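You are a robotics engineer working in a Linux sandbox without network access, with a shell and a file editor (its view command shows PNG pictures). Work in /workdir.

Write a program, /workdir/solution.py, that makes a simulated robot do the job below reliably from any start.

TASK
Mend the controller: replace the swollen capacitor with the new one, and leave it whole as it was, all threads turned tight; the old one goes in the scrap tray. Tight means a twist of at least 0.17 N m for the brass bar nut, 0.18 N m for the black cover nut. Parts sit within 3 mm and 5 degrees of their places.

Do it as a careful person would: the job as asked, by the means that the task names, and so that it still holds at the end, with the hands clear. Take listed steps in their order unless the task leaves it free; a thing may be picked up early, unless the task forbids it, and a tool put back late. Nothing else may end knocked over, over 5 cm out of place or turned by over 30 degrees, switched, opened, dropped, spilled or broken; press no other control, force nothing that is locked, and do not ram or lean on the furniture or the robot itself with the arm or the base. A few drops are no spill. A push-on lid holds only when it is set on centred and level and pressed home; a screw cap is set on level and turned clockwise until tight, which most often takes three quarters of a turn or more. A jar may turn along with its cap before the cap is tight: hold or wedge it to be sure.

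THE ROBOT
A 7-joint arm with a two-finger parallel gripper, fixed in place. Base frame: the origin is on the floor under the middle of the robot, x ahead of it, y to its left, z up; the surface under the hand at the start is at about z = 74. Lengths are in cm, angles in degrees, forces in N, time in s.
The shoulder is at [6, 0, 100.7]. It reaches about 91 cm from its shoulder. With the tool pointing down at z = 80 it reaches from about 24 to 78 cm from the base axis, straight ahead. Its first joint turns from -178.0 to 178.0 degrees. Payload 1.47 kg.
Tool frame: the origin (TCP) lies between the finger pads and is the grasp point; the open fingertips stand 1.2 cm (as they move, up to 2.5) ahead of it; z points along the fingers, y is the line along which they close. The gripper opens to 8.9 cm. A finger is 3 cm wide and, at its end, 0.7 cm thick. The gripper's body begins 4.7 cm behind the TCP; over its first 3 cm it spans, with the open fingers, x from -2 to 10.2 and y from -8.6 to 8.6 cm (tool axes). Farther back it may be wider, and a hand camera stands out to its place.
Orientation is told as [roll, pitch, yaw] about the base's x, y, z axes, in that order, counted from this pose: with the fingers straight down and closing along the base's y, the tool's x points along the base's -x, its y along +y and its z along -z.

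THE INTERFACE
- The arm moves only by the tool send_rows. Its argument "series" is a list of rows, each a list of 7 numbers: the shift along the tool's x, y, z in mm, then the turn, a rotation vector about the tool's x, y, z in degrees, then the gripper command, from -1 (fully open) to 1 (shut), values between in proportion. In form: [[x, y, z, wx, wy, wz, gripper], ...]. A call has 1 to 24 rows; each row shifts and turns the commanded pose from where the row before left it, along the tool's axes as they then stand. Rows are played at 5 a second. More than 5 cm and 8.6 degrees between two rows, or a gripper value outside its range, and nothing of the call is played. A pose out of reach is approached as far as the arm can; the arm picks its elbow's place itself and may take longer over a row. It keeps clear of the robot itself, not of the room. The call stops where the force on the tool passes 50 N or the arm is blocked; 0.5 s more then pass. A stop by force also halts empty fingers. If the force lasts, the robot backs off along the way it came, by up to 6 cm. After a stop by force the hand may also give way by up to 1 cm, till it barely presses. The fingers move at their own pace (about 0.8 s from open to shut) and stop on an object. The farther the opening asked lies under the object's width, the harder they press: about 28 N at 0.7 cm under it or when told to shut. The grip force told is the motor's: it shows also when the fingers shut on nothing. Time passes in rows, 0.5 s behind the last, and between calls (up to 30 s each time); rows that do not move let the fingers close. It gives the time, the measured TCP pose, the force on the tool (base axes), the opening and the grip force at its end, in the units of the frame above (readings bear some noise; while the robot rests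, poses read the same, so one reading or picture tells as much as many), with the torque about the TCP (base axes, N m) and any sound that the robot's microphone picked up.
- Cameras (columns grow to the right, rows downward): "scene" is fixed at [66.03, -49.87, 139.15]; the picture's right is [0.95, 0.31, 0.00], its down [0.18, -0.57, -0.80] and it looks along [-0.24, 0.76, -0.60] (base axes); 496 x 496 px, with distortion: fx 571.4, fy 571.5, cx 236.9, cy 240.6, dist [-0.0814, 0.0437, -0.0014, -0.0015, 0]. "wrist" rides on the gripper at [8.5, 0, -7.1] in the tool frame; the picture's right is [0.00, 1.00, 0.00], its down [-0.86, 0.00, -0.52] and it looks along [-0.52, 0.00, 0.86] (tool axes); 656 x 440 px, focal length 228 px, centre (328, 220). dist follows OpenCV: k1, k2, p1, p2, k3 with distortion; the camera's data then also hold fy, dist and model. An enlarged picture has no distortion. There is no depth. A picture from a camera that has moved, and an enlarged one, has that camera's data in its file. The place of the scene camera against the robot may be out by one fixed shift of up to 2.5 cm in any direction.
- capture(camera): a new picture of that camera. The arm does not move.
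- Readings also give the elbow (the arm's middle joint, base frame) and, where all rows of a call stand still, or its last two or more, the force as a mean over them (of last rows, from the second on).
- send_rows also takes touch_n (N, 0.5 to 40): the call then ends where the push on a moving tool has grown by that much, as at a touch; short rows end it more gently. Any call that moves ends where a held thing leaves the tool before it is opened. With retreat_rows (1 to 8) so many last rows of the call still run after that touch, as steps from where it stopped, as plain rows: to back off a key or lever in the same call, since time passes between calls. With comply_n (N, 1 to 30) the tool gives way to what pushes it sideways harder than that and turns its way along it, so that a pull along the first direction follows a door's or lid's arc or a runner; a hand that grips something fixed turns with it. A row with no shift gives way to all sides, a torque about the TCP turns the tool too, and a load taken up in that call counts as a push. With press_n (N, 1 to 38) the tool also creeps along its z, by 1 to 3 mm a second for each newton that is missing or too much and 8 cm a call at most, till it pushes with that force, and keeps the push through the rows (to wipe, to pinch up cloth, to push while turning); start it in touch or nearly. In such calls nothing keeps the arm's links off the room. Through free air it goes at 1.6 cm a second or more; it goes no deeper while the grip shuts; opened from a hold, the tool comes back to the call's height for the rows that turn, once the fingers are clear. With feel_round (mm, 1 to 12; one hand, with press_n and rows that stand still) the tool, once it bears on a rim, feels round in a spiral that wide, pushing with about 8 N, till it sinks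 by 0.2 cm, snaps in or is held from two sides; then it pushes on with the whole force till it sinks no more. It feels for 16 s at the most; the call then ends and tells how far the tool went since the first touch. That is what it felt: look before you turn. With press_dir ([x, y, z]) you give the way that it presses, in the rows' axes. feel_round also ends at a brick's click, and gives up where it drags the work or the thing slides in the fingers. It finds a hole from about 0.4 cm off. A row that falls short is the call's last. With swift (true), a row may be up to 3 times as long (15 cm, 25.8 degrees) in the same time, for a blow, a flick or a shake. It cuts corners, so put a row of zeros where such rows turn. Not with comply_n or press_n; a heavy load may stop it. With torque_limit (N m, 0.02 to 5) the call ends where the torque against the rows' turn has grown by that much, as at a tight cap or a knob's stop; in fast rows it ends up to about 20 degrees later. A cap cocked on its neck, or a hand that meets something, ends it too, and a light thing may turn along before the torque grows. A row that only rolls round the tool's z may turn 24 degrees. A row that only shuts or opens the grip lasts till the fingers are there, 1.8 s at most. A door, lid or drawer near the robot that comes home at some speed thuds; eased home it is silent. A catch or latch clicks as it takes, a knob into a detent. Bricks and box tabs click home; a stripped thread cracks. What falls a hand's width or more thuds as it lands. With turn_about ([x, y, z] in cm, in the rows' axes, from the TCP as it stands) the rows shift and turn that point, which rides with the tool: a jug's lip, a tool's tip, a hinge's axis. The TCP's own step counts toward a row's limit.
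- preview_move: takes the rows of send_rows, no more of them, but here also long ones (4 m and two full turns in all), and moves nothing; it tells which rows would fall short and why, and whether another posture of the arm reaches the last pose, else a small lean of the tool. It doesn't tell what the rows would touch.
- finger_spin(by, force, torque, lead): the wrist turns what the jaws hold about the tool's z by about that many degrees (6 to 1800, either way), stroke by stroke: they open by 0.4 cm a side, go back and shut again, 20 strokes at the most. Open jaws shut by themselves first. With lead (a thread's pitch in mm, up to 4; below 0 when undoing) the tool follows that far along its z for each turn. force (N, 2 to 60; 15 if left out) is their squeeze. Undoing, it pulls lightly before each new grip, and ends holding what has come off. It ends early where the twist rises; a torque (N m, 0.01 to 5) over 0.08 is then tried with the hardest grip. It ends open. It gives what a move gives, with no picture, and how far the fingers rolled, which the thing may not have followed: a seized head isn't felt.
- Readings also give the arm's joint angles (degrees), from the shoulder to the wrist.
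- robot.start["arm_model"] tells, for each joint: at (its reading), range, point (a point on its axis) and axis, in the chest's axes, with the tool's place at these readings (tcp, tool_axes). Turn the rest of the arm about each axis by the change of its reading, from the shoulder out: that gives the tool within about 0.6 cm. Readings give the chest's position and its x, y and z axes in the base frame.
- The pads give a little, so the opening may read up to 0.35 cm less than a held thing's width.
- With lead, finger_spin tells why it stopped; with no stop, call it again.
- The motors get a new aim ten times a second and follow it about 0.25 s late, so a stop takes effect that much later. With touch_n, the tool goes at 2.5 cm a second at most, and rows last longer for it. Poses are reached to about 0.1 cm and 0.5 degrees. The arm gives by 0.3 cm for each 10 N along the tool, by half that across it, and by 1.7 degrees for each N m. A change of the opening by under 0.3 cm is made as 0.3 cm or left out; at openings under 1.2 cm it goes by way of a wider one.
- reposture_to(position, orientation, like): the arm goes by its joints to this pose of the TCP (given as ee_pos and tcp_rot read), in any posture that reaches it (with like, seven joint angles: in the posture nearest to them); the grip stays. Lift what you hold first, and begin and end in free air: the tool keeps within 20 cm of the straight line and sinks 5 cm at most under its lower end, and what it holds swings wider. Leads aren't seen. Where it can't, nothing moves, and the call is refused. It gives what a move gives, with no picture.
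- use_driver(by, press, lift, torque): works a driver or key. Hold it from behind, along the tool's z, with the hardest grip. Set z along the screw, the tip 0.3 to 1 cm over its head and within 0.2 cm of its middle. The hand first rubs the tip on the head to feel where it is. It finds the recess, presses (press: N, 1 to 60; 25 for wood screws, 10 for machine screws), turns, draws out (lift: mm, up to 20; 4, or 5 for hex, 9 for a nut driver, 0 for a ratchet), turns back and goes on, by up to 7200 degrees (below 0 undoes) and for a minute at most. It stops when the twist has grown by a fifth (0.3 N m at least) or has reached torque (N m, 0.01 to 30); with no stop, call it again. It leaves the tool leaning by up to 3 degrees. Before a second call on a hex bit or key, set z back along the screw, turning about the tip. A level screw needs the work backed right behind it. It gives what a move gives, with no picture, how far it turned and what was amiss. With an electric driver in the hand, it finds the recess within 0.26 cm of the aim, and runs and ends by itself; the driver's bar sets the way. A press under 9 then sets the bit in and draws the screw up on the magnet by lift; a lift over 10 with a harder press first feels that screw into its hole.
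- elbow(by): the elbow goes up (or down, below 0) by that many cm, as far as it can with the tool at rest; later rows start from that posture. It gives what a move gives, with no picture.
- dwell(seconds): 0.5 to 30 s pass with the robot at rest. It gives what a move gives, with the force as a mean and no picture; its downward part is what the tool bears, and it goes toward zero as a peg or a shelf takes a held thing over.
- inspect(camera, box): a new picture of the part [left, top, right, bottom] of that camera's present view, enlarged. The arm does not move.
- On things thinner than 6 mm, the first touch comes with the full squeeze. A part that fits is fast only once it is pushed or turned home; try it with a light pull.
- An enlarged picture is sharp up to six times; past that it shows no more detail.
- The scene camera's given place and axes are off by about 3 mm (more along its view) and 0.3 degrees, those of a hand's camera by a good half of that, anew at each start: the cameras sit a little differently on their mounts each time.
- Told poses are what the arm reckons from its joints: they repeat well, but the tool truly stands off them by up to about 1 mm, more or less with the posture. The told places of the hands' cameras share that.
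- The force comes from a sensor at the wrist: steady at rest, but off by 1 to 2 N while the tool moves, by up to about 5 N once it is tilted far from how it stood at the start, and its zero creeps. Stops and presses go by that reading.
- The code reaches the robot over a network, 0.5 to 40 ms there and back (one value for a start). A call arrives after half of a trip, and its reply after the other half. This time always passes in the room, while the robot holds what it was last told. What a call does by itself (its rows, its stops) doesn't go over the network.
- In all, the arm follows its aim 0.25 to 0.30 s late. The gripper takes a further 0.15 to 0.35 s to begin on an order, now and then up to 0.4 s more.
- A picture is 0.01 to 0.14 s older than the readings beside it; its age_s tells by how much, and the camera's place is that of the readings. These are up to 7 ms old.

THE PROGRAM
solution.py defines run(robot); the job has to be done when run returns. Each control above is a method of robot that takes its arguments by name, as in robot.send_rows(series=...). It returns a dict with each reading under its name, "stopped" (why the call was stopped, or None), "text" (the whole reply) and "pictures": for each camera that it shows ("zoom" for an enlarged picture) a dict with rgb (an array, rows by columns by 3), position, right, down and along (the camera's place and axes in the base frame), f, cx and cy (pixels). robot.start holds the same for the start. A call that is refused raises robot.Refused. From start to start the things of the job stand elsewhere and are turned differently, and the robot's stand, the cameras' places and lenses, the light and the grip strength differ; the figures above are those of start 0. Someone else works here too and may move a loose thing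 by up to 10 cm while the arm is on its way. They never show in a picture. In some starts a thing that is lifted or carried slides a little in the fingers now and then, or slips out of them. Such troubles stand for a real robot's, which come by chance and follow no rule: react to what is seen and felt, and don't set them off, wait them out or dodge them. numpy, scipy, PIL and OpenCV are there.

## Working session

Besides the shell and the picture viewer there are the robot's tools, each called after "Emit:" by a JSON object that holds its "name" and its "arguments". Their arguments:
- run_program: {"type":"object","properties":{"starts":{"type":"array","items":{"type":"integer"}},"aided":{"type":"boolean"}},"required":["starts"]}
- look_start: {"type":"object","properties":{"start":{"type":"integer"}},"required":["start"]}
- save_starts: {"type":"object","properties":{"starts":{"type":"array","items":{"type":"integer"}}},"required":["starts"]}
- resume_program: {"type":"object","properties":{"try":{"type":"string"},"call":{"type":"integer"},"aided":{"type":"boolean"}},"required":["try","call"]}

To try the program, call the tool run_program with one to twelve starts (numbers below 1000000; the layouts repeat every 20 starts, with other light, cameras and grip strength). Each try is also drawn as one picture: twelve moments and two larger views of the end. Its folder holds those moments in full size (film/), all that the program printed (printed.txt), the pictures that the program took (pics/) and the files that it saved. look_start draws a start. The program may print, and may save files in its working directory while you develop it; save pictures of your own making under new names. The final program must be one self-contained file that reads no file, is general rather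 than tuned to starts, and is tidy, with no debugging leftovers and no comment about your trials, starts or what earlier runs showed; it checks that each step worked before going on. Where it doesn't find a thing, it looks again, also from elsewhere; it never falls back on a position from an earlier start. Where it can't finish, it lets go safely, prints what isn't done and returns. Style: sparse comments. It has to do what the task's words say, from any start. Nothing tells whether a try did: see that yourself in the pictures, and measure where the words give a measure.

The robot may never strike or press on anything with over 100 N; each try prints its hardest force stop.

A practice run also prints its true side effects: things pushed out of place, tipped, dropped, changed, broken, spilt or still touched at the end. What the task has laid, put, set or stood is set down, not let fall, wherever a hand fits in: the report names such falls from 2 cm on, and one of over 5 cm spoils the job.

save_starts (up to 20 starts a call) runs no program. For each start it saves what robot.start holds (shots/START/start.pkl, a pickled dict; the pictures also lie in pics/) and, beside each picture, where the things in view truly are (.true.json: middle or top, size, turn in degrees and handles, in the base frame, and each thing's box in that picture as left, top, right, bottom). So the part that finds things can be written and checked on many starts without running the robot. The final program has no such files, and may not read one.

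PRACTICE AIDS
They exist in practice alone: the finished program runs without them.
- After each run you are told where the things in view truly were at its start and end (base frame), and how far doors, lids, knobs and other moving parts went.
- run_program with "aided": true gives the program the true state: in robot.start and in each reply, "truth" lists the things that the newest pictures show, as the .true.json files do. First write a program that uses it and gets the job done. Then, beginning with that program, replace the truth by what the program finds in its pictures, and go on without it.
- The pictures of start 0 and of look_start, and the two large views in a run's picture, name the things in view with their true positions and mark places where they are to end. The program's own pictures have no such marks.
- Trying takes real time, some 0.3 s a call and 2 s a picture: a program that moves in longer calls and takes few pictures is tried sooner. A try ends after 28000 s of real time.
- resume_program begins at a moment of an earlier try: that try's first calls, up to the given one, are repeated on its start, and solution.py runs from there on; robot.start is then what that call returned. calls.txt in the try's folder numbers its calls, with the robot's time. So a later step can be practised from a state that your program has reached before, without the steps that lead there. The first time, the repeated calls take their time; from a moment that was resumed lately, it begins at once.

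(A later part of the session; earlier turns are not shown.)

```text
truly, at the start (base frame, cm): new capacitor middle [57.8, 29.1, 77.5], turned 51.0 degrees; controller cover middle [37.0, 40.1, 81.1], turned -39.0 degrees; black cover nut middle [41.3, 36.7, 85.5], turned -39.0 degrees; scrap tray top [49.5, 16.6, 75.3], turned -39.0 degrees; scrap tray middle [49.5, 16.6, 76.6], turned -39.0 degrees
truly, at the end (base frame, cm): controller cover middle [37.1, 40.1, 81.1], turned -39.0 degrees; black cover nut middle [41.2, 36.6, 85.5], turned 11.0 degrees; swollen capacitor middle [49.7, 16.5, 77.6], turned 51.0 degrees; controller chassis middle [37.0, 40.1, 80.1], turned -39.0 degrees; blue kit board middle [34.4, 38.4, 76.0], turned -39.0 degrees; controller leaflet middle [46.4, 63.8, 87.3], turned -39.0 degrees; scrap tray middle [49.5, 16.6, 76.6], turned -39.0 degrees
 -0.9]
23.5 cal [22.2, 2.7, 24.9, 108.4, -1.4, 69.4, -93.5]
32.8 grip 3.17 27.8
103.3 off after 2240
104.1 held black black_held [ 0. -0.  2.] yaw 36 tilt 1 w 3.17
107.7 held black black_held2 [-0.1 -0.1  2. ] yaw 35 tilt 1 w 3.17
112.0 touch 0.06 [0.3, 0.1, 0.0] w 3.17
123.9 grip 1.41 27.9
126.1 held cover cover_held [-2.1 -0.1  6.3] yaw 0 tilt 0 w 1.41
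128.3 held cover cover_held2 [-2.2 -0.   6.4] yaw 0 tilt 0 w 1.41
135.6 touch 0.01 [0.1, 0.0, -2.4] w 1.41
149.9 grip 2.44 28.7
280.9 off after 2184
281.6 held brass brass_held [ 0.2 -0.1  2.1] yaw 78 tilt 1 w 2.44
284.3 held brass brass_held2 [ 0.3 -0.1  2.1] yaw 78 tilt 1 w 2.44
291.4 touch 0.12 [-0.7, -0.4, 1.3] w 2.44
302.9 grip 1.21 27.8
304.6 held bar bar_held [ 0.1 -0.   2. ] yaw 90 tilt 0 w 1.21
307.5 held bar bar_held2 [ 0.1 -0.   1.9] yaw 90 tilt 1 w 1.21
314.3 touch -0.09 [0.1, -0.5, 0.0] w 1.21
326.4 grip 4.49 27.3
328.6 held old old_held [-1.3 -0.1  1.2] yaw 0 tilt 90 w 4.49
331.1 held old old_held2 [-1.3 -0.1  1.1] yaw 0 tilt 90 w 4.49
338.1 touch -0.02 [-0.1, 0.3, -0.7] w 4.49
353.2 grip 4.49 27.9
355.4 held new new_held [-1.2 -0.1  1.1] yaw 0 tilt 90 w 4.49
357.6 held new new_held2 [-1.2 -0.   1.1] yaw 0 tilt 90 w 4.49
364.6 touch 0.04 [-0.1, -0.6, -0.1] w 4.49
367.0 placed [33.1, 41.1, 78.1] 51.0
374.7 grip 1.21 28.1
376.9 held bar bar_held3 [-0.1 -0.1  2. ] yaw 90 tilt 0 w 1.21
379.7 held bar bar_held4 [-0.1 -0.1  2. ] yaw 90 tilt 1 w 1.21
384.4 touch 0.6 [1.2, -1.8, -0.4] w 1.21
387.8 placed [34.2, 40.4, 81.4]
397.1 grip 2.44 28.2
399.3 held brass brass_held3 [-0.1 -0.   2. ] yaw 77 tilt 0 w 2.44
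401.2 held brass brass_held4 [-0.1 -0.1  2. ] yaw 77 tilt 1 w 2.44
405.2 touch 0.0 [2.0, -0.2, -1.5] w 2.44
434.8 engaged True 420 [81.3, 83.0] 84.11
563.1 20 [0.03, 0.03, 0.02, -0.02, 0.07, 0.24] -36.0 [80.8, 82.5] 83.76
571.1 21 [0.2, 0.2, 0.24, 0.07, 0.28, 0.14] -44.0 [80.8, 82.5] 83.77
587.6 grip 1.41 27.5
589.9 held cover cover_held3 [-1.9 -0.1  6.3] yaw 0 tilt 0 w 1.41
592.1 held cover cover_held4 [-1.8 -0.1  6.2] yaw 0 tilt 0 w 1.41
599.9 touch 0.05 [-0.8, -0.3, -2.9] w 1.41
602.8 placed [37.0, 40.1, 81.1]
612.4 grip 3.17 28.7
615.7 held black black_held3 [ 0.2 -0.1  1.7] yaw 36 tilt 0 w 3.17
618.2 held black black_held4 [ 0.2 -0.1  1.7] yaw 36 tilt 1 w 3.17
622.3 touch -0.17 [-0.1, 0.1, -0.1] w 3.17
638.7 engaged True 560 [84.9, 86.9] 87.68
711.7 5 [0.03, -0.01, 0.0, 0.0, 0.0, 0.0, 0.03, 0.02, 0.03, 0.03, 0.02, 0.03, 0.03, 0.03, 0.26, 0.42, 0.31, 0.55] 11.0 [84.5, 86.5] 87.36
715.6 DONE

start 10: the program ran to its end; ended at 674 s after 409 calls; force stops 0; side effects: none; picture: runs/020_start10/film.png
truly, at the start (base frame, cm): new capacitor middle [67.1, 9.8, 77.5], turned 41.0 degrees; controller cover middle [48.5, 24.3, 81.1], turned -49.0 degrees; black cover nut middle [52.1, 20.1, 85.5], turned -49.0 degrees; scrap tray top [56.7, -1.1, 75.3], turned -49.0 degrees; controller chassis middle [48.5, 24.3, 80.1], turned -49.0 degrees; blue kit board middle [45.6, 23.0, 76.0], turned -49.0 degrees; controller leaflet middle [66.6, 44.7, 87.3], turned -59.0 degrees
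truly, at the end (base frame, cm): controller cover middle [48.6, 24.3, 81.1], turned -49.0 degrees; black cover nut middle [52.1, 20.1, 85.5], turned -6.0 degrees; swollen capacitor middle [56.9, -1.2, 77.5], turned 41.0 degrees; scrap tray top [56.7, -1.1, 75.3], turned -49.0 degrees; controller chassis middle [48.5, 24.3, 80.1], turned -49.0 degrees; blue kit board middle [45.6, 23.1, 76.0], turned -49.0 degrees; controller leaflet middle [66.6, 44.7, 87.3], turned -59.0 degrees; scrap tray middle [56.7, -1.1, 76.6], turned -49.0 degrees
124.3, 0.0, 62.9, -12.8]
12.7 cal [35.3, 1.4, -12.1, 109.9, 0.4, 68.7, -107.9]
23.0 grip 3.17 27.5
91.2 off after 2240
91.9 held black black_held [-0.  0.  2.] yaw 48 tilt 0 w 3.14
95.4 held black black_held2 [0.1 0.  2. ] yaw 48 tilt 0 w 3.14
99.5 touch 0.14 [0.1, -0.1, 0.6] w 3.14
111.3 grip 1.41 27.6
113.5 held cover cover_held [-2.   0.   6.4] yaw 0 tilt 0 w 1.41
115.6 held cover cover_held2 [-2.   0.   6.3] yaw 0 tilt 0 w 1.41
122.5 touch 0.0 [-0.1, -0.1, -2.2] w 1.41
136.2 grip 2.43 28.3
256.4 off after 2184
257.1 held brass brass_held [ 0.1 -0.   2.2] yaw 78 tilt 0 w 2.43
259.7 held brass brass_held2 [ 0.  -0.1  2.2] yaw 78 tilt 0 w 2.43
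266.6 touch 0.12 [0.1, -0.3, 0.5] w 2.43
277.7 grip 1.22 27.5
279.5 held bar bar_held [-0.1 -0.   2.1] yaw 90 tilt 0 w 1.22
282.2 held bar bar_held2 [-0.1  0.   2.1] yaw 90 tilt 0 w 1.22
288.9 touch -0.01 [-0.1, 0.0, -0.1] w 1.22
300.8 grip 4.48 27.5
303.0 held old old_held [-1.2  0.   1.1] yaw 0 tilt 90 w 4.48
305.4 held old old_held2 [-1.3  0.   1.2] yaw 0 tilt 90 w 4.48
312.4 touch -0.05 [0.4, -0.2, -0.2] w 4.48
327.1 grip 4.48 28.3
329.3 held new new_held [-1.1 -0.   1.2] yaw 0 tilt 90 w 4.48
331.6 held new new_held2 [-1.1  0.   1.2] yaw 0 tilt 90 w 4.48
338.4 touch 0.06 [-0.6, -0.7, 0.5] w 4.48
340.7 placed [45.2, 25.9, 78.1] 41.0
347.8 grip 1.22 28.2
350.0 held bar bar_held3 [0. 0. 2.] yaw 90 tilt 0 w 1.22
352.8 held bar bar_held4 [ 0.1 -0.   2.1] yaw 90 tilt 0 w 1.22
357.2 touch -0.03 [0.2, 0.0, 0.2] w 1.22
359.3 placed [46.0, 24.9, 81.4]
368.3 grip 2.43 27.4
370.4 held brass brass_held3 [0. 0. 2.] yaw 77 tilt 0 w 2.43
372.2 held brass brass_held4 [-0.   0.   2.1] yaw 78 tilt 0 w 2.43
376.2 touch -0.11 [-0.2, -0.2, -0.1] w 2.43
404.7 engaged True 420 [81.3, 83.0] 83.97
524.9 20 [-0.02, 0.0, 0.0, 0.1, 0.28, 0.09] -36.0 [80.8, 82.5] 83.53
533.3 21 [0.07, 0.24, 0.05, 0.25, 0.1, 0.27] -37.0 [80.8, 82.5] 83.65
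549.8 grip 1.41 27.6
551.9 held cover cover_held3 [-1.9  0.1  6.3] yaw 0 tilt 0 w 1.41
554.3 held cover cover_held4 [-1.9 -0.   6.3] yaw 0 tilt 0 w 1.41
560.8 touch 0.04 [-0.5, 0.0, -2.6] w 1.41
563.5 placed [48.6, 24.3, 81.1]
572.7 grip 3.14 27.6
575.2 held black black_held3 [0.1 0.  1.9] yaw 48 tilt 0 w 3.14
577.7 held black black_held4 [ 0.1 -0.   1.9] yaw 49 tilt 0 w 3.14
581.5 touch -0.04 [0.0, -0.3, 0.5] w 3.14
597.4 engaged True 560 [84.9, 86.9] 87.85
670.9 5 [0.02, 0.04, 0.04, 0.04, 0.03, 0.03, 0.03, 0.02, 0.03, 0.03, 0.03, 0.02, 0.02, 0.12, 0.24, 0.36, 0.57, 0.51] -6.0 [84.5, 86.5] 87.62
674.2 DONE

start 11: the program ran to its end; ended at 696 s after 409 calls; force stops 0; side effects: none; picture: runs/020_start11/film.png
truly, at the start (base frame, cm): new capacitor middle [73.5, 1.6, 77.5], turned 39.0 degrees; controller cover middle [55.5, 16.7, 81.1], turned -51.0 degrees; black cover nut middle [59.0, 12.4, 85.5], turned -51.0 degrees; scrap tray top [62.8, -8.9, 75.3], turned -51.0 degrees; scrap tray middle [62.8, -8.9, 76.6], turned -51.0 degrees; blue kit board middle [52.5, 15.6, 76.0], turned -51.0 degrees; controller chassis middle [55.5, 16.7, 80.1], turned -51.0 degrees
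truly, at the end (base frame, cm): controller cover middle [55.3, 17.0, 81.1], turned -51.0 degrees; black cover nut middle [58.7, 12.6, 85.5], turned -14.0 degrees; swollen capacitor middle [62.6, -8.9, 77.5], turned 39.0 degrees; controller chassis middle [55.3, 16.9, 80.1], turned -51.0 degrees; blue kit board middle [52.5, 15.7, 76.0], turned -51.0 degrees; controller leaflet middle [77.1, 34.0, 87.3], turned -49.0 degrees; scrap tray middle [62.7, -8.8, 76.6], turned -51.0 degrees
, -0.7, 17.0, 117.2, 0.2, 63.5, -23.1]
16.0 cal [0.3, 9.4, 13.7, 100.3, -2.4, 70.5, -114.5]
25.6 grip 3.08 27.6
92.6 off after 2240
93.4 held black black_held [-0.  -0.   2.1] yaw 56 tilt 0 w 3.2
97.2 held black black_held2 [-0. -0.  2.] yaw 56 tilt 0 w 3.2
101.5 touch 0.13 [0.3, 0.0, 0.1] w 3.2
113.6 grip 1.4 27.3
115.7 held cover cover_held [-2.  -0.   6.3] yaw 0 tilt 0 w 1.4
117.9 held cover cover_held2 [-2.1 -0.   6.3] yaw 0 tilt 0 w 1.4
125.2 touch -0.06 [0.4, -0.1, -2.5] w 1.4
139.8 grip 2.44 27.7
267.1 off after 2184
267.8 held brass brass_held [ 0.  -0.   2.1] yaw 76 tilt 0 w 2.4
270.7 held brass brass_held2 [ 0.1 -0.   2.1] yaw 76 tilt 0 w 2.4
278.0 touch -0.02 [0.2, 0.1, 0.1] w 2.4
290.3 grip 1.2 27.3
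292.2 held bar bar_held [ 0.1 -0.   2.2] yaw 90 tilt 0 w 1.2
295.0 held bar bar_held2 [ 0.1 -0.   2.2] yaw 90 tilt 0 w 1.2
301.7 touch 0.1 [-0.4, -0.2, 0.8] w 1.2
315.1 grip 4.48 27.6
317.3 held old old_held [-1.2 -0.1  1.2] yaw 0 tilt 90 w 4.48
319.7 held old old_held2 [-1.3 -0.   1.2] yaw 0 tilt 90 w 4.48
326.9 touch -0.04 [0.2, -0.4, 0.1] w 4.48
341.8 grip 4.48 27.8
344.0 held new new_held [-1.3  0.   1.3] yaw 0 tilt 90 w 4.48
346.2 held new new_held2 [-1.3 -0.1  1.2] yaw 0 tilt 90 w 4.48
353.2 touch 0.05 [0.5, -1.4, 0.4] w 4.48
355.5 placed [52.0, 18.6, 78.1] 39.0
362.9 grip 1.2 27.5
365.1 held bar bar_held3 [-0.2 -0.   2.2] yaw 90 tilt 0 w 1.2
367.9 held bar bar_held4 [-0.1 -0.   2.3] yaw 90 tilt 0 w 1.2
372.6 touch -0.07 [0.1, -0.3, 0.1] w 1.2
374.7 placed [52.7, 17.6, 81.4]
383.8 grip 2.4 28.0
385.9 held brass brass_held3 [-0.2 -0.1  2.1] yaw 75 tilt 1 w 2.4
387.8 held brass brass_held4 [-0.2 -0.   2.1] yaw 75 tilt 0 w 2.4
391.9 touch -0.06 [1.6, -0.6, -0.2] w 2.4
421.7 engaged True 420 [81.3, 83.0] 83.9
544.8 20 [-0.01, 0.01, 0.0, 0.12, 0.27, 0.3] -38.0 [80.8, 82.5] 83.42
552.3 21 [0.21, 0.18, 0.2, 0.2, 0.1, 0.31] -39.0 [80.8, 82.5] 83.39
568.2 grip 1.4 28.3
570.4 held cover cover_held3 [-2.1  0.   6.4] yaw 0 tilt 0 w 1.4
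572.6 held cover cover_held4 [-2.  -0.   6.5] yaw 0 tilt 0 w 1.4
579.6 touch -0.01 [0.4, 0.1, -3.1] w 1.4
582.2 placed [55.3, 16.9, 81.1]
592.2 grip 3.2 27.7
594.8 held black black_held3 [-0.1 -0.   1.9] yaw 56 tilt 0 w 3.2
598.0 held black black_held4 [-0.1 -0.   1.9] yaw 56 tilt 0 w 3.2
602.5 touch -0.02 [-0.3, -0.2, 0.0] w 3.2
619.2 engaged True 560 [84.9, 86.9] 87.53
691.7 5 [0.0, 0.0, 0.0, 0.0, 0.02, -0.02, -0.01, -0.02, 0.02, -0.01, -0.02, 0.03, -0.01, 0.11, 0.29, 0.43, 0.44, 0.47] -14.0 [84.5, 86.5] 87.14
696.2 DONE

start 12: the program ran to its end; ended at 357 s after 187 calls; force stops 0; side effects: control chassis was pushed out of place; picture: runs/020_start12/film.png
truly, at the start (base frame, cm): new capacitor middle [76.6, 19.1, 77.5], turned 44.0 degrees; controller cover middle [57.4, 32.7, 81.1], turned -46.0 degrees; black cover nut middle [61.2, 28.7, 85.5], turned -46.0 degrees; scrap tray top [66.7, 7.7, 75.3], turned -46.0 degrees
truly, at the end (base frame, cm): new capacitor middle [44.5, 31.1, 78.6], turned -90.0 degrees; red clamp bar middle [41.7, 27.6, 75.9], turned 55.0 degrees; controller cover middle [37.4, 55.4, 80.5], turned -54.0 degrees; black cover nut middle [34.0, 38.0, 75.9], turned 0.0 degrees; swollen capacitor middle [66.7, 7.6, 77.6], turned 44.0 degrees; blue kit board middle [54.5, 31.4, 76.0], turned -46.0 degrees; controller chassis middle [50.9, 37.3, 80.1], turned -54.0 degrees; scrap tray middle [66.6, 7.7, 76.6], turned -46.0 degrees; controller leaflet middle [76.9, 51.1, 87.3], turned -45.0 degrees
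17.1 cal [27.2, 21.8, 10.9, 83.3, -4.0, 75.4, 84.2]
20.2 cal [12.7, 16.2, 21.3, 96.9, -6.3, 68.0, -8.4]
24.3 cal [6.6, 28.1, 28.7, 77.0, -13.2, 78.1, -99.2]
32.6 grip 3.16 28.0
100.3 off after 2240
101.1 held black black_held [0.  0.1 2.1] yaw 47 tilt 0 w 3.07
104.6 held black black_held2 [-0.  -0.   2.1] yaw 47 tilt 0 w 3.07
108.8 touch 0.17 [0.2, 0.0, 0.2] w 3.07
120.6 grip 1.39 28.4
122.9 held cover cover_held [-2.1 -0.   6.4] yaw 0 tilt 0 w 1.39
125.9 held cover cover_held2 [-2.1  0.   6.4] yaw 0 tilt 0 w 1.39
133.0 touch 0.0 [-0.4, 0.3, -2.0] w 1.39
148.6 grip 2.44 27.7
268.4 off after 2184
269.4 held brass brass_held [ 0.  -0.1  2.1] yaw 75 tilt 0 w 2.41
271.9 held brass brass_held2 [ 0.1 -0.   2.2] yaw 76 tilt 0 w 2.41
278.9 touch 0.07 [0.2, 0.3, 0.6] w 2.41
290.1 grip 1.19 28.2
291.9 held bar bar_held [ 0.  -0.   2.1] yaw 90 tilt 0 w 1.19
294.7 held bar bar_held2 [ 0.  -0.   2.1] yaw 90 tilt 0 w 1.19
301.4 touch 0.01 [0.3, 0.7, 0.1] w 1.19
313.3 grip 4.47 27.5
315.4 held old old_held [-1.3 -0.   1.2] yaw 0 tilt 90 w 4.47
317.8 held old old_held2 [-1.3 -0.   1.2] yaw 0 tilt 90 w 4.47
325.0 touch 0.06 [0.3, 0.4, -0.1] w 4.47
340.3 grip 4.47 27.8
341.5 held new new_held [-1.4 -0.   1.4] yaw 0 tilt 90 w 4.47
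345.6 held new new_held2 [-1.5 -0.   1.4] yaw 0 tilt 87 w 4.47
347.6 EARLY TOUCH 9.19
350.5 placed [44.4, 31.2, 78.6] -94.0
355.3 DESCENT STOP [ 0.01 -0.24  4.09]
356.7 grip 0.0 23.2
356.7 TROUBLE grip

start 13: the program ran to its end; ended at 706 s after 417 calls; force stops 0; side effects: none; picture: runs/020_start13/film.png
truly, at the start (base frame, cm): new capacitor middle [64.8, 31.2, 77.5], turned 51.0 degrees; controller cover middle [43.9, 42.1, 81.1], turned -39.0 degrees; black cover nut middle [48.2, 38.7, 85.5], turned -39.0 degrees; scrap tray top [56.5, 18.6, 75.3], turned -39.0 degrees; blue kit board middle [41.3, 40.4, 76.0], turned -39.0 degrees; controller chassis middle [43.9, 42.1, 80.1], turned -39.0 degrees
truly, at the end (base frame, cm): controller cover middle [43.9, 42.4, 81.1], turned -39.0 degrees; black cover nut middle [48.1, 38.9, 85.5], turned -74.0 degrees; swollen capacitor middle [56.7, 18.6, 77.6], turned 51.0 degrees; scrap tray top [56.5, 18.7, 75.3], turned -39.0 degrees; controller chassis middle [43.8, 42.4, 80.1], turned -39.0 degrees; blue kit board middle [41.3, 40.5, 76.0], turned -39.0 degrees; scrap tray middle [56.5, 18.7, 76.6], turned -39.0 degrees; controller leaflet middle [64.6, 62.9, 87.3], turned -36.0 degrees
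6.5 cal [59.5, 14.0, -8.4, 94.0, 2.2, 72.3, 89.6]
9.7 cal [47.5, 7.1, 0.3, 107.9, -0.1, 65.0, -3.3]
14.0 cal [43.1, 14.9, -0.4, 92.9, 0.2, 72.2, -98.4]
22.6 grip 3.2 28.0
91.2 off after 2240
92.0 held black black_held [ 0.  -0.1  2. ] yaw 39 tilt 0 w 3.17
95.4 held black black_held2 [ 0. -0.  2.] yaw 39 tilt 0 w 3.17
99.8 touch 0.11 [0.0, -0.5, -0.5] w 3.17
111.7 grip 1.4 28.0
113.9 held cover cover_held [-2.1  0.   6.3] yaw 0 tilt 0 w 1.4
116.3 held cover cover_held2 [-2.2 -0.   6.3] yaw 0 tilt 0 w 1.4
123.5 touch -0.02 [0.1, -0.3, -2.7] w 1.4
137.7 grip 2.45 28.4
261.4 off after 2184
262.2 held brass brass_held [0.  0.  2.2] yaw 78 tilt 0 w 2.45
264.9 held brass brass_held2 [-0.   0.   2.2] yaw 77 tilt 0 w 2.45
271.9 touch 0.09 [-0.1, 0.4, 0.0] w 2.45
283.3 grip 1.21 28.2
285.1 held bar bar_held [ 0.  -0.   2.2] yaw 90 tilt 1 w 1.21
288.0 held bar bar_held2 [-0.   0.   2.2] yaw 90 tilt 1 w 1.21
294.6 touch 0.11 [0.0, -0.1, 0.0] w 1.21
307.2 grip 4.48 27.6
309.4 held old old_held [-1.3  0.1  1.1] yaw 0 tilt 90 w 4.48
311.9 held old old_held2 [-1.3  0.   1.2] yaw 0 tilt 90 w 4.48
318.8 touch 0.17 [-0.3, 0.0, -0.2] w 4.48
334.2 grip 4.48 28.5
336.4 held new new_held [-1.2 -0.   1.2] yaw 0 tilt 90 w 4.48
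338.8 held new new_held2 [-1.2  0.   1.3] yaw 0 tilt 91 w 4.45
345.8 touch 0.05 [0.3, -0.6, -0.1] w 4.45
348.2 placed [40.2, 43.3, 78.1] 51.0
355.8 grip 1.21 27.9
358.0 held bar bar_held3 [ 0.  -0.   2.1] yaw 90 tilt 0 w 1.21
360.8 held bar bar_held4 [ 0.  -0.   2.1] yaw 90 tilt 1 w 1.21
365.6 touch 0.0 [-0.6, 0.3, 0.8] w 1.21
367.8 placed [41.3, 42.5, 81.4]
377.1 grip 2.45 28.1
379.3 held brass brass_held3 [-0.  -0.   1.9] yaw 77 tilt 0 w 2.45
381.3 held brass brass_held4 [-0.  0.  2.] yaw 77 tilt 0 w 2.45
385.5 touch -0.1 [-0.2, 0.1, 0.3] w 2.45
416.1 engaged True 420 [81.3, 83.0] 83.89
543.3 20 [-0.01, -0.01, -0.03, 0.13, 0.34, 0.04] -25.0 [80.8, 82.5] 83.34
551.8 21 [0.24, 0.22, 0.23, 0.24, 0.11, 0.28] -25.0 [80.8, 82.5] 83.39
568.9 grip 1.4 28.0
571.0 held cover cover_held3 [-2.1  0.   6.4] yaw 0 tilt 0 w 1.4
573.3 held cover cover_held4 [-2.   0.   6.4] yaw 0 tilt 0 w 1.4
580.1 touch 0.0 [-0.3, -0.1, -2.1] w 1.4
582.7 placed [43.9, 42.3, 81.1]
592.1 grip 3.17 27.9
594.6 held black black_held3 [-0.1 -0.   1.8] yaw 40 tilt 1 w 3.17
597.1 held black black_held4 [-0.1 -0.1  1.9] yaw 40 tilt 1 w 3.17
600.8 touch 0.06 [-0.3, -0.4, 0.1] w 3.11
618.8 engaged True 560 [85.0, 87.0] 87.62
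702.5 6 [0.22, 0.41, 0.24, 0.36, 0.41] -74.0 [84.5, 86.5] 86.98
706.3 DONE
```

```bash
cd /workdir; tail -22 runs/020_start12/calls.txt | tr '\n' ';'; grep -h -E "MOVED|STOP|SOUND|REFUSED|EARLY" runs/020_*/printed.txt | cut -c1-200; python3 - <<'EOF'
import pickle, glob, cv2, numpy as np
ims=[]
for f in sorted(glob.glob('runs/020_start12/*.pkl'))[29:36]:
    d=pickle.load(open(f,'rb')); print(f, d['tool'][:3,3], d['tool'][:3,2].round(2))
    im=cv2.imdecode(d['png'],1); ims.append(cv2.resize(im,(492,330)))
cv2.imwrite('/tmp/m1.png', np.vstack([np.hstack(ims[:3]),np.hstack(ims[3:6])]))
EOF
```

```text
166 332.5 s send_rows;167 332.5 s inspect;168 338.4 s send_rows;169 340.3 s send_rows;170 341.5 s send_rows;171 341.5 s inspect;172 342.4 s send_rows;173 345.6 s send_rows;174 345.6 s inspect;175 345.6 s capture;176 347.6 s send_rows;177 347.6 s capture;178 349.6 s send_rows;179 350.5 s send_rows;180 350.5 s inspect;181 351.9 s send_rows;182 351.9 s inspect;183 355.3 s send_rows;184 355.3 s capture;185 355.3 s capture;186 356.7 s send_rows;187 356.7 s capture;347.6 EARLY TOUCH 9.19
355.3 DESCENT STOP [ 0.01 -0.24  4.09]
265.3 TRAVEL STOP stopped in row 6: the held thing left the tool; the commanded pose is now the measured one
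265.3 SOUND ['heard: thud']
runs/020_start12/030_new_on.pkl [73.25 21.39 91.45] [-0.  0. -1.]
runs/020_start12/031_new_held.pkl [75.55 20.08 81.82] [ 0.01  0.   -1.  ]
runs/020_start12/032_new_held2.pkl [52.98 34.81 90.29] [ 0.  0. -1.]
runs/020_start12/033_new_over.pkl [52.98 34.81 90.29] [ 0.  0. -1.]
runs/020_start12/034_early.pkl [51.9  35.85 88.68] [ 0.01 -0.   -1.  ]
runs/020_start12/035_new_in.pkl [51.85 35.76 91.05] [ 0.  0. -1.]
runs/020_start12/036_bar_again.pkl [41.67 27.38 87.93] [ 0.01  0.   -1.  ]
```

View /tmp/m1.png

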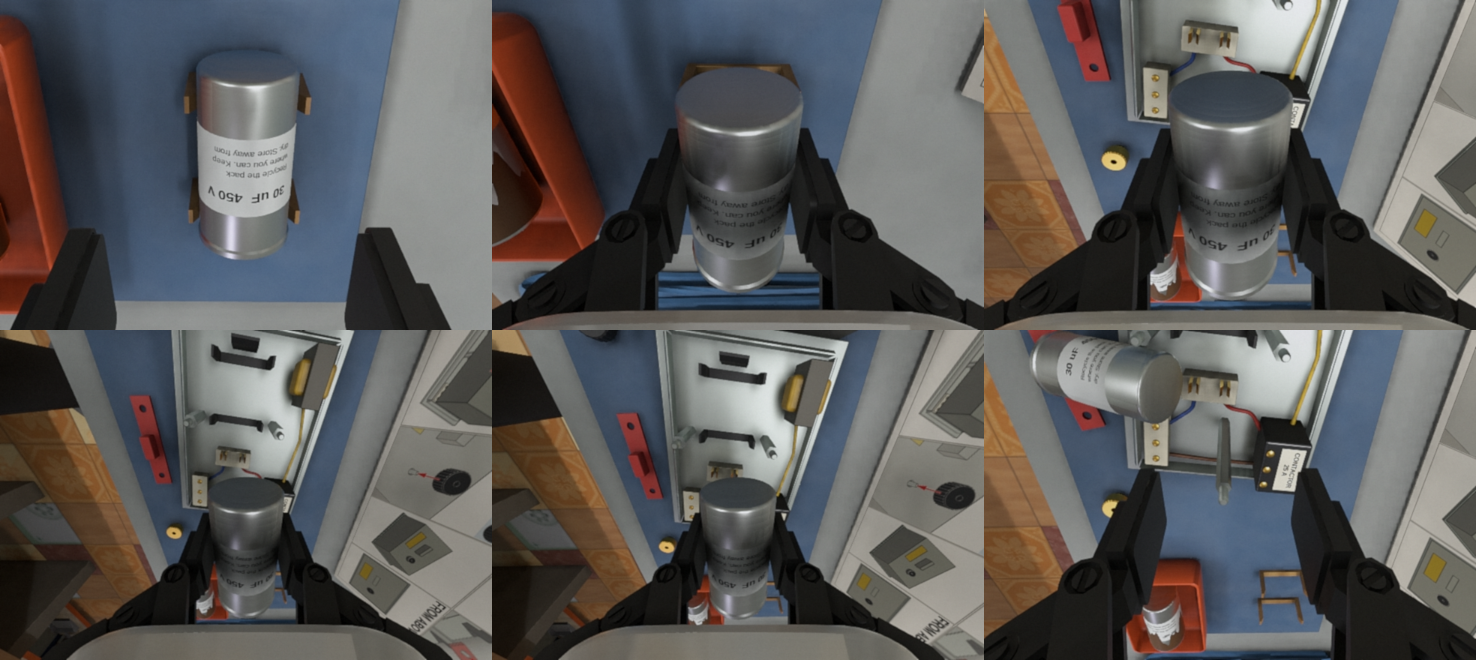

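```bash
cd /workdir; cat > dev/pm.py <<'EOF'
import pickle, glob, cv2, numpy as np, sys
def load(f):
    d = pickle.load(open(f, 'rb')); d['rgb'] = cv2.imdecode(d['png'], 1)[:, :, ::-1].copy(); return d
def montage(ims, cols, w=328, out='/tmp/m1.png', labels=None):
    h = int(w * 440 / 656); T = []
    for i, im in enumerate(ims):
        s = min(w / im.shape[1], h / im.shape[0]); r = cv2.resize(im, None, fx=s, fy=s, interpolation=cv2.INTER_AREA)
        t = np.zeros((h, w, 3), np.uint8); t[:r.shape[0], :r.shape[1]] = r[:h, :w, ::-1]
        if labels: cv2.putText(t, labels[i], (2, 12), 0, 0.42, (255, 0, 255), 1)
        T.append(t)
    while len(T) % cols: T.append(np.zeros_like(T[0]))
    cv2.imwrite(out, np.vstack([np.hstack(T[i:i + cols]) for i in range(0, len(T), cols)]))
if __name__ == '__main__':
    cols, w = int(sys.argv[1]), int(sys.argv[2]); fs = [f for p in sys.argv[3:] for f in sorted(glob.glob(p))]
    montage([load(f)['rgb'] for f in fs], cols, w, labels=[f.split('/')[-2][4:] + ' ' + f.split('/')[-1][4:-4] for f in fs])
EOF
python3 dev/pm.py 4 380 'runs/020*/*_open_D.pkl' 'runs/020*/*_cal2.pkl'
```

```text
(no output)
```

View /tmp/m1.png

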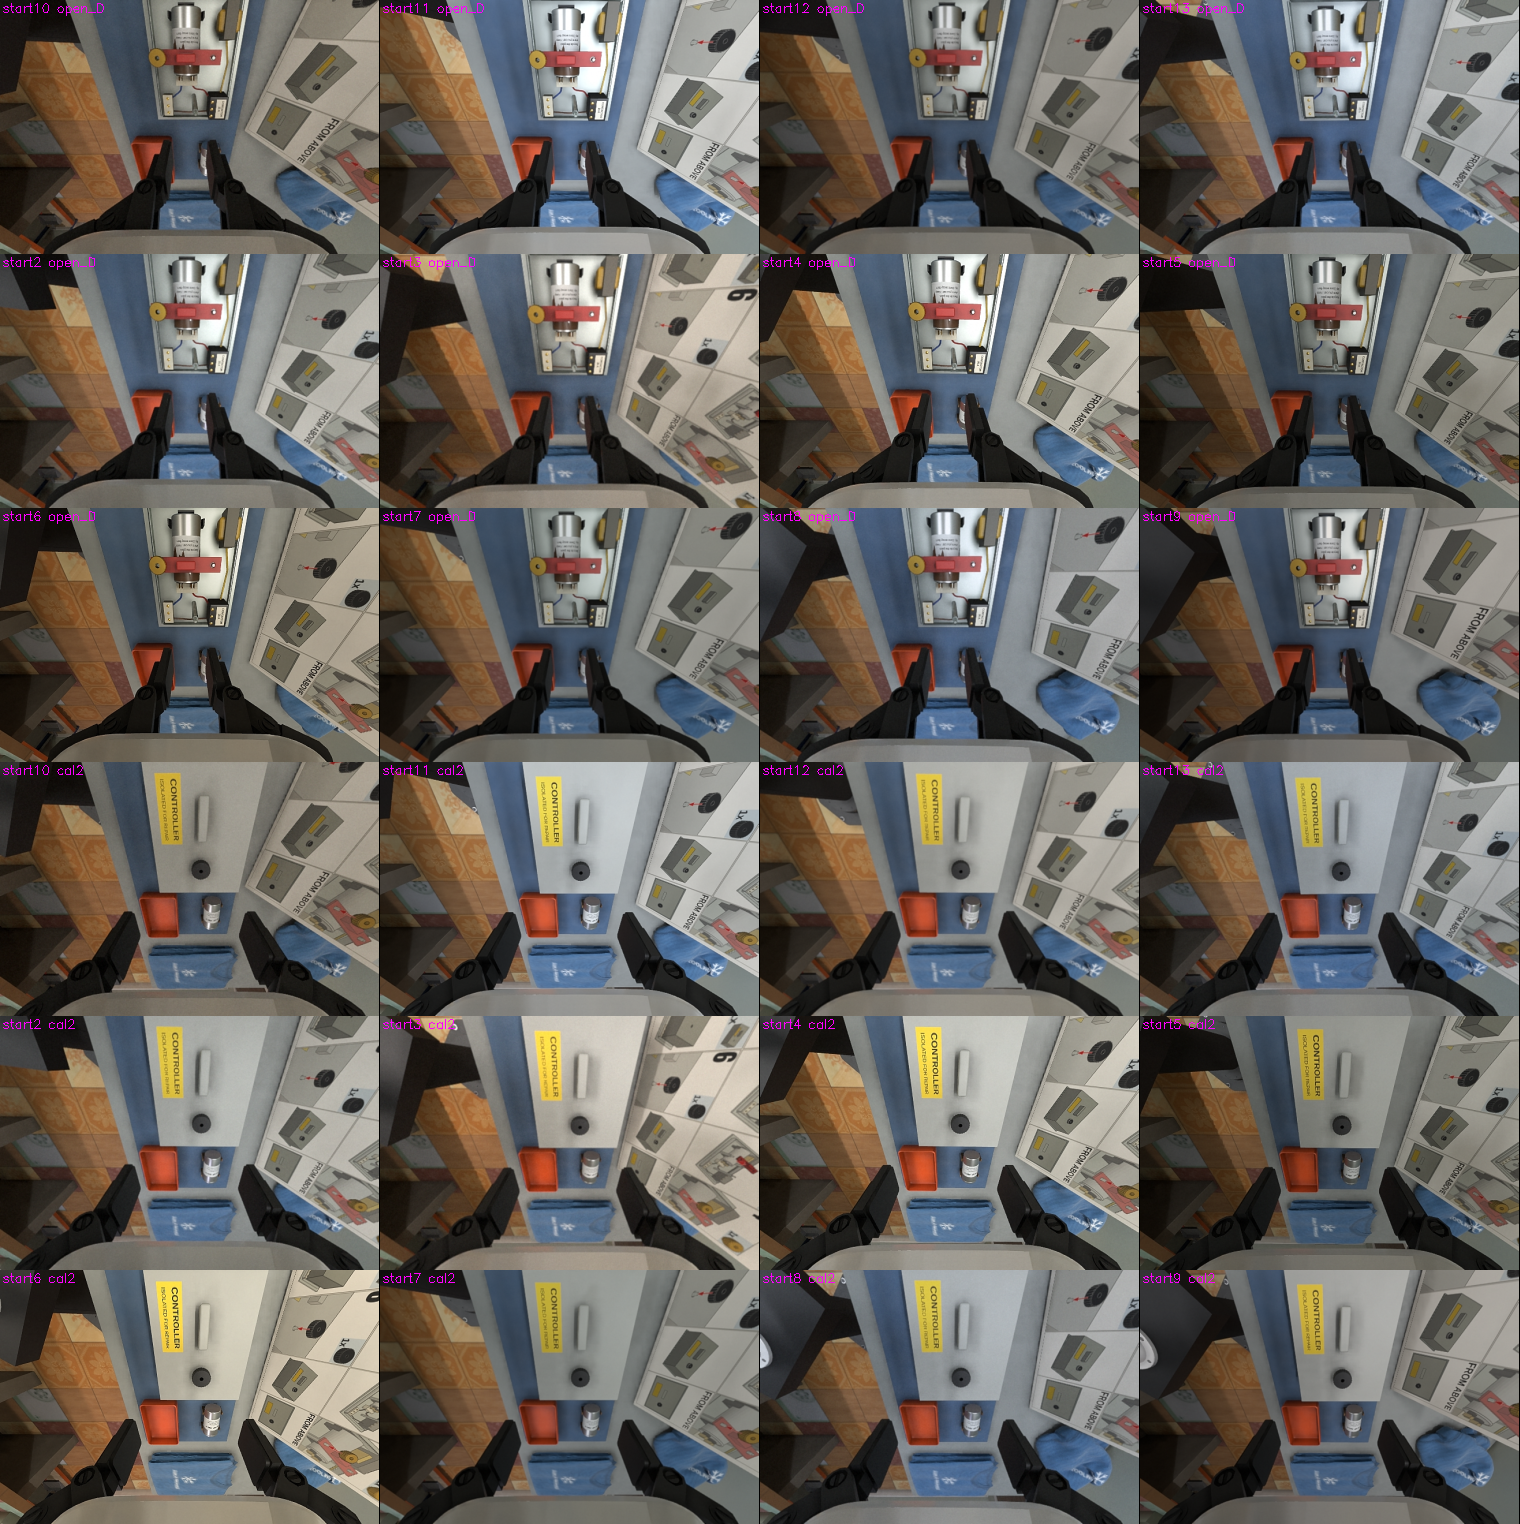

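```bash
cd /workdir && ls && ls dev runs && cat dev/a_head.py dev/b_arm.py
```

```text
dev
pics
runs
shots
solution.py
start0
dev:
a_head.py
b_arm.py
collect.py
ex1.py
lib0.py
lib1.py
mont.py
pm.py

runs:
002_start0
003_start0
004_start0
005_start0
006_start0
007_start0
008_start0
009_start0
010_start0
011_start0
012_start0
013_start0
014_start0
015_start1
015_start15
016_start1
017_start1
018_start1
019_start15
020_start10
020_start11
020_start12
020_start13
020_start2
020_start3
020_start4
020_start5
020_start6
020_start7
020_start8
020_start9
"""Replaces the swollen capacitor of the controller and closes the controller again.

Lengths are in cm and angles in degrees. Poses are 4 x 4 matrices in the robot's base frame.
"""
import cv2
import numpy as np
from scipy.spatial.transform import Rotation

UP = np.array([0.0, 0.0, 1.0])
TOOL_DOWN = np.diag([-1.0, 1.0, -1.0, 1.0])
FULL_OPENING = 8.9


class Trouble(Exception):
    """A step did not work and may be tried again."""


def pose(xyz=(0, 0, 0), yaw=0.0, rotvec=None):
    matrix = np.eye(4)
    matrix[:3, :3] = Rotation.from_rotvec((0, 0, yaw) if rotvec is None else rotvec, degrees=True).as_matrix()
    matrix[:3, 3] = xyz
    return matrix


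def inverse(matrix):
    return np.linalg.inv(matrix)


def apply(matrix, points):
    return np.asarray(points, float) @ matrix[:3, :3].T + matrix[:3, 3]


def shifted(matrix, by):
    return pose(by) @ matrix


def at_height(matrix, z):
    return shifted(matrix, (0, 0, z - matrix[2, 3]))


def rotvec_of(matrix):
    return Rotation.from_matrix(matrix[:3, :3]).as_rotvec(degrees=True)


def yaw_of(matrix):
    return np.degrees(np.arctan2(-matrix[0, 1], matrix[1, 1]))


def wrap(angle, period=360.0):
    return (angle + period / 2) % period - period / 2


def unit(vectors):
    return vectors / np.maximum(np.linalg.norm(vectors, axis=-1, keepdims=True), 1e-9)


def pointing_down(xyz, yaw):
    return pose(xyz, yaw) @ TOOL_DOWN


class Arm:
    """Turns goal poses into rows and keeps track of the commanded pose."""

    def __init__(self, robot):
        self.robot = robot
        self.read(robot.start)
        self.aim = self.tool.copy()
        self.opening = 0.0 if self.reply['finger_force'] > 5 else self.width

    def read(self, reply):
        self.reply = reply
        turn = Rotation.from_euler('xyz', reply['tcp_rot'], degrees=True).as_rotvec(degrees=True)
        self.tool = pose(reply['ee_pos'], rotvec=turn) @ TOOL_DOWN
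        self.width = reply['grip_width']
        self.wrist = reply['joint angles'][6]
        return reply

    def row(self, shift=(0, 0, 0), turn=(0, 0, 0)):
        command = np.clip(1 - 2 * self.opening / FULL_OPENING, -1, 1)
        return [float(v) for v in (*np.multiply(shift, 10), *turn, command)]

    def play(self, rows, **options):
        """Sends the rows and tells whether all of them were played."""
        for first in range(0, len(rows), 24):
            series, start = rows[first:first + 24], self.aim[:3, 3]
            reply = self.read(self.robot.send_rows(series=series, **options))
            for row in series:
                self.aim = self.aim @ pose(np.divide(row[:3], 10), rotvec=row[3:6])
            if reply['stopped'] and "row's line" in reply['stopped']:
                way = unit(self.aim[:3, 3] - start)
                self.aim[:3, 3] = start + way * (way @ (self.tool[:3, 3] - start))
            elif reply['stopped']:
                self.aim = self.tool.copy()
            self.anchor()
            if reply['stopped']:
                return False
        return True

    def anchor(self):
        """Takes over whatever of the tool's offset from its aim is too large to be friction."""
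        shift = self.tool[:3, 3] - self.aim[:3, 3]
        turn = rotvec_of(self.tool @ inverse(self.aim))
        self.aim[:3, :3] = pose(rotvec=turn - np.clip(turn, -0.7, 0.7))[:3, :3] @ self.aim[:3, :3]
        self.aim[:3, 3] += shift - np.clip(shift, -0.15, 0.15)

    @staticmethod
    def wrist_at(tool):
        """The last joint's angle with the arm in its plain posture."""
        return wrap(np.degrees(np.arctan2(tool[1, 3], tool[0, 3] - 6)) - yaw_of(tool) - 180)

    def turn_to(self, goal):
        """The change of yaw that gets to the goal without passing the last joint's stop."""
        turn = wrap(yaw_of(goal) - yaw_of(self.aim))
        return turn + 360 * round((self.wrist - self.wrist_at(goal) - turn) / 360)

    def go(self, goal, step=4.0, **options):
        turn = self.turn_to(goal)
        shift = goal[:3, 3] - self.aim[:3, 3]
        lean = rotvec_of(pose(yaw=-turn) @ goal @ inverse(self.aim))
        count = int(max(1, np.ceil(np.linalg.norm(shift) / step), np.ceil((abs(turn) + np.linalg.norm(lean)) / 8.4)))
        rows, last = [], self.aim
        for part in np.arange(1, count + 1) / count:
            here = pose(yaw=part * turn) @ pose(rotvec=part * lean) @ self.aim
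            here[:3, 3] = self.aim[:3, 3] + part * shift
            change, last = inverse(last) @ here, here
            rows.append(self.row(change[:3, 3], rotvec_of(change)))
        return self.play(rows, **options)

    def lift(self, by, **options):
        return self.go(shifted(self.aim, by * UP), **options)

    def roll_rows(self, by, lead=0.0):
        count = int(np.ceil(abs(by) / 23))
        return [self.row((0, 0, lead * by / 360 / count), (0, 0, by / count)) for _ in range(count)]

    def roll(self, by, lead=0.0, **options):
        return self.play(self.roll_rows(by, lead), **options)

    def grip_rows(self, opening):
        self.opening = opening
        return [self.row()]

    def grip(self, opening):
        self.play(self.grip_rows(opening))
        return self.width
```

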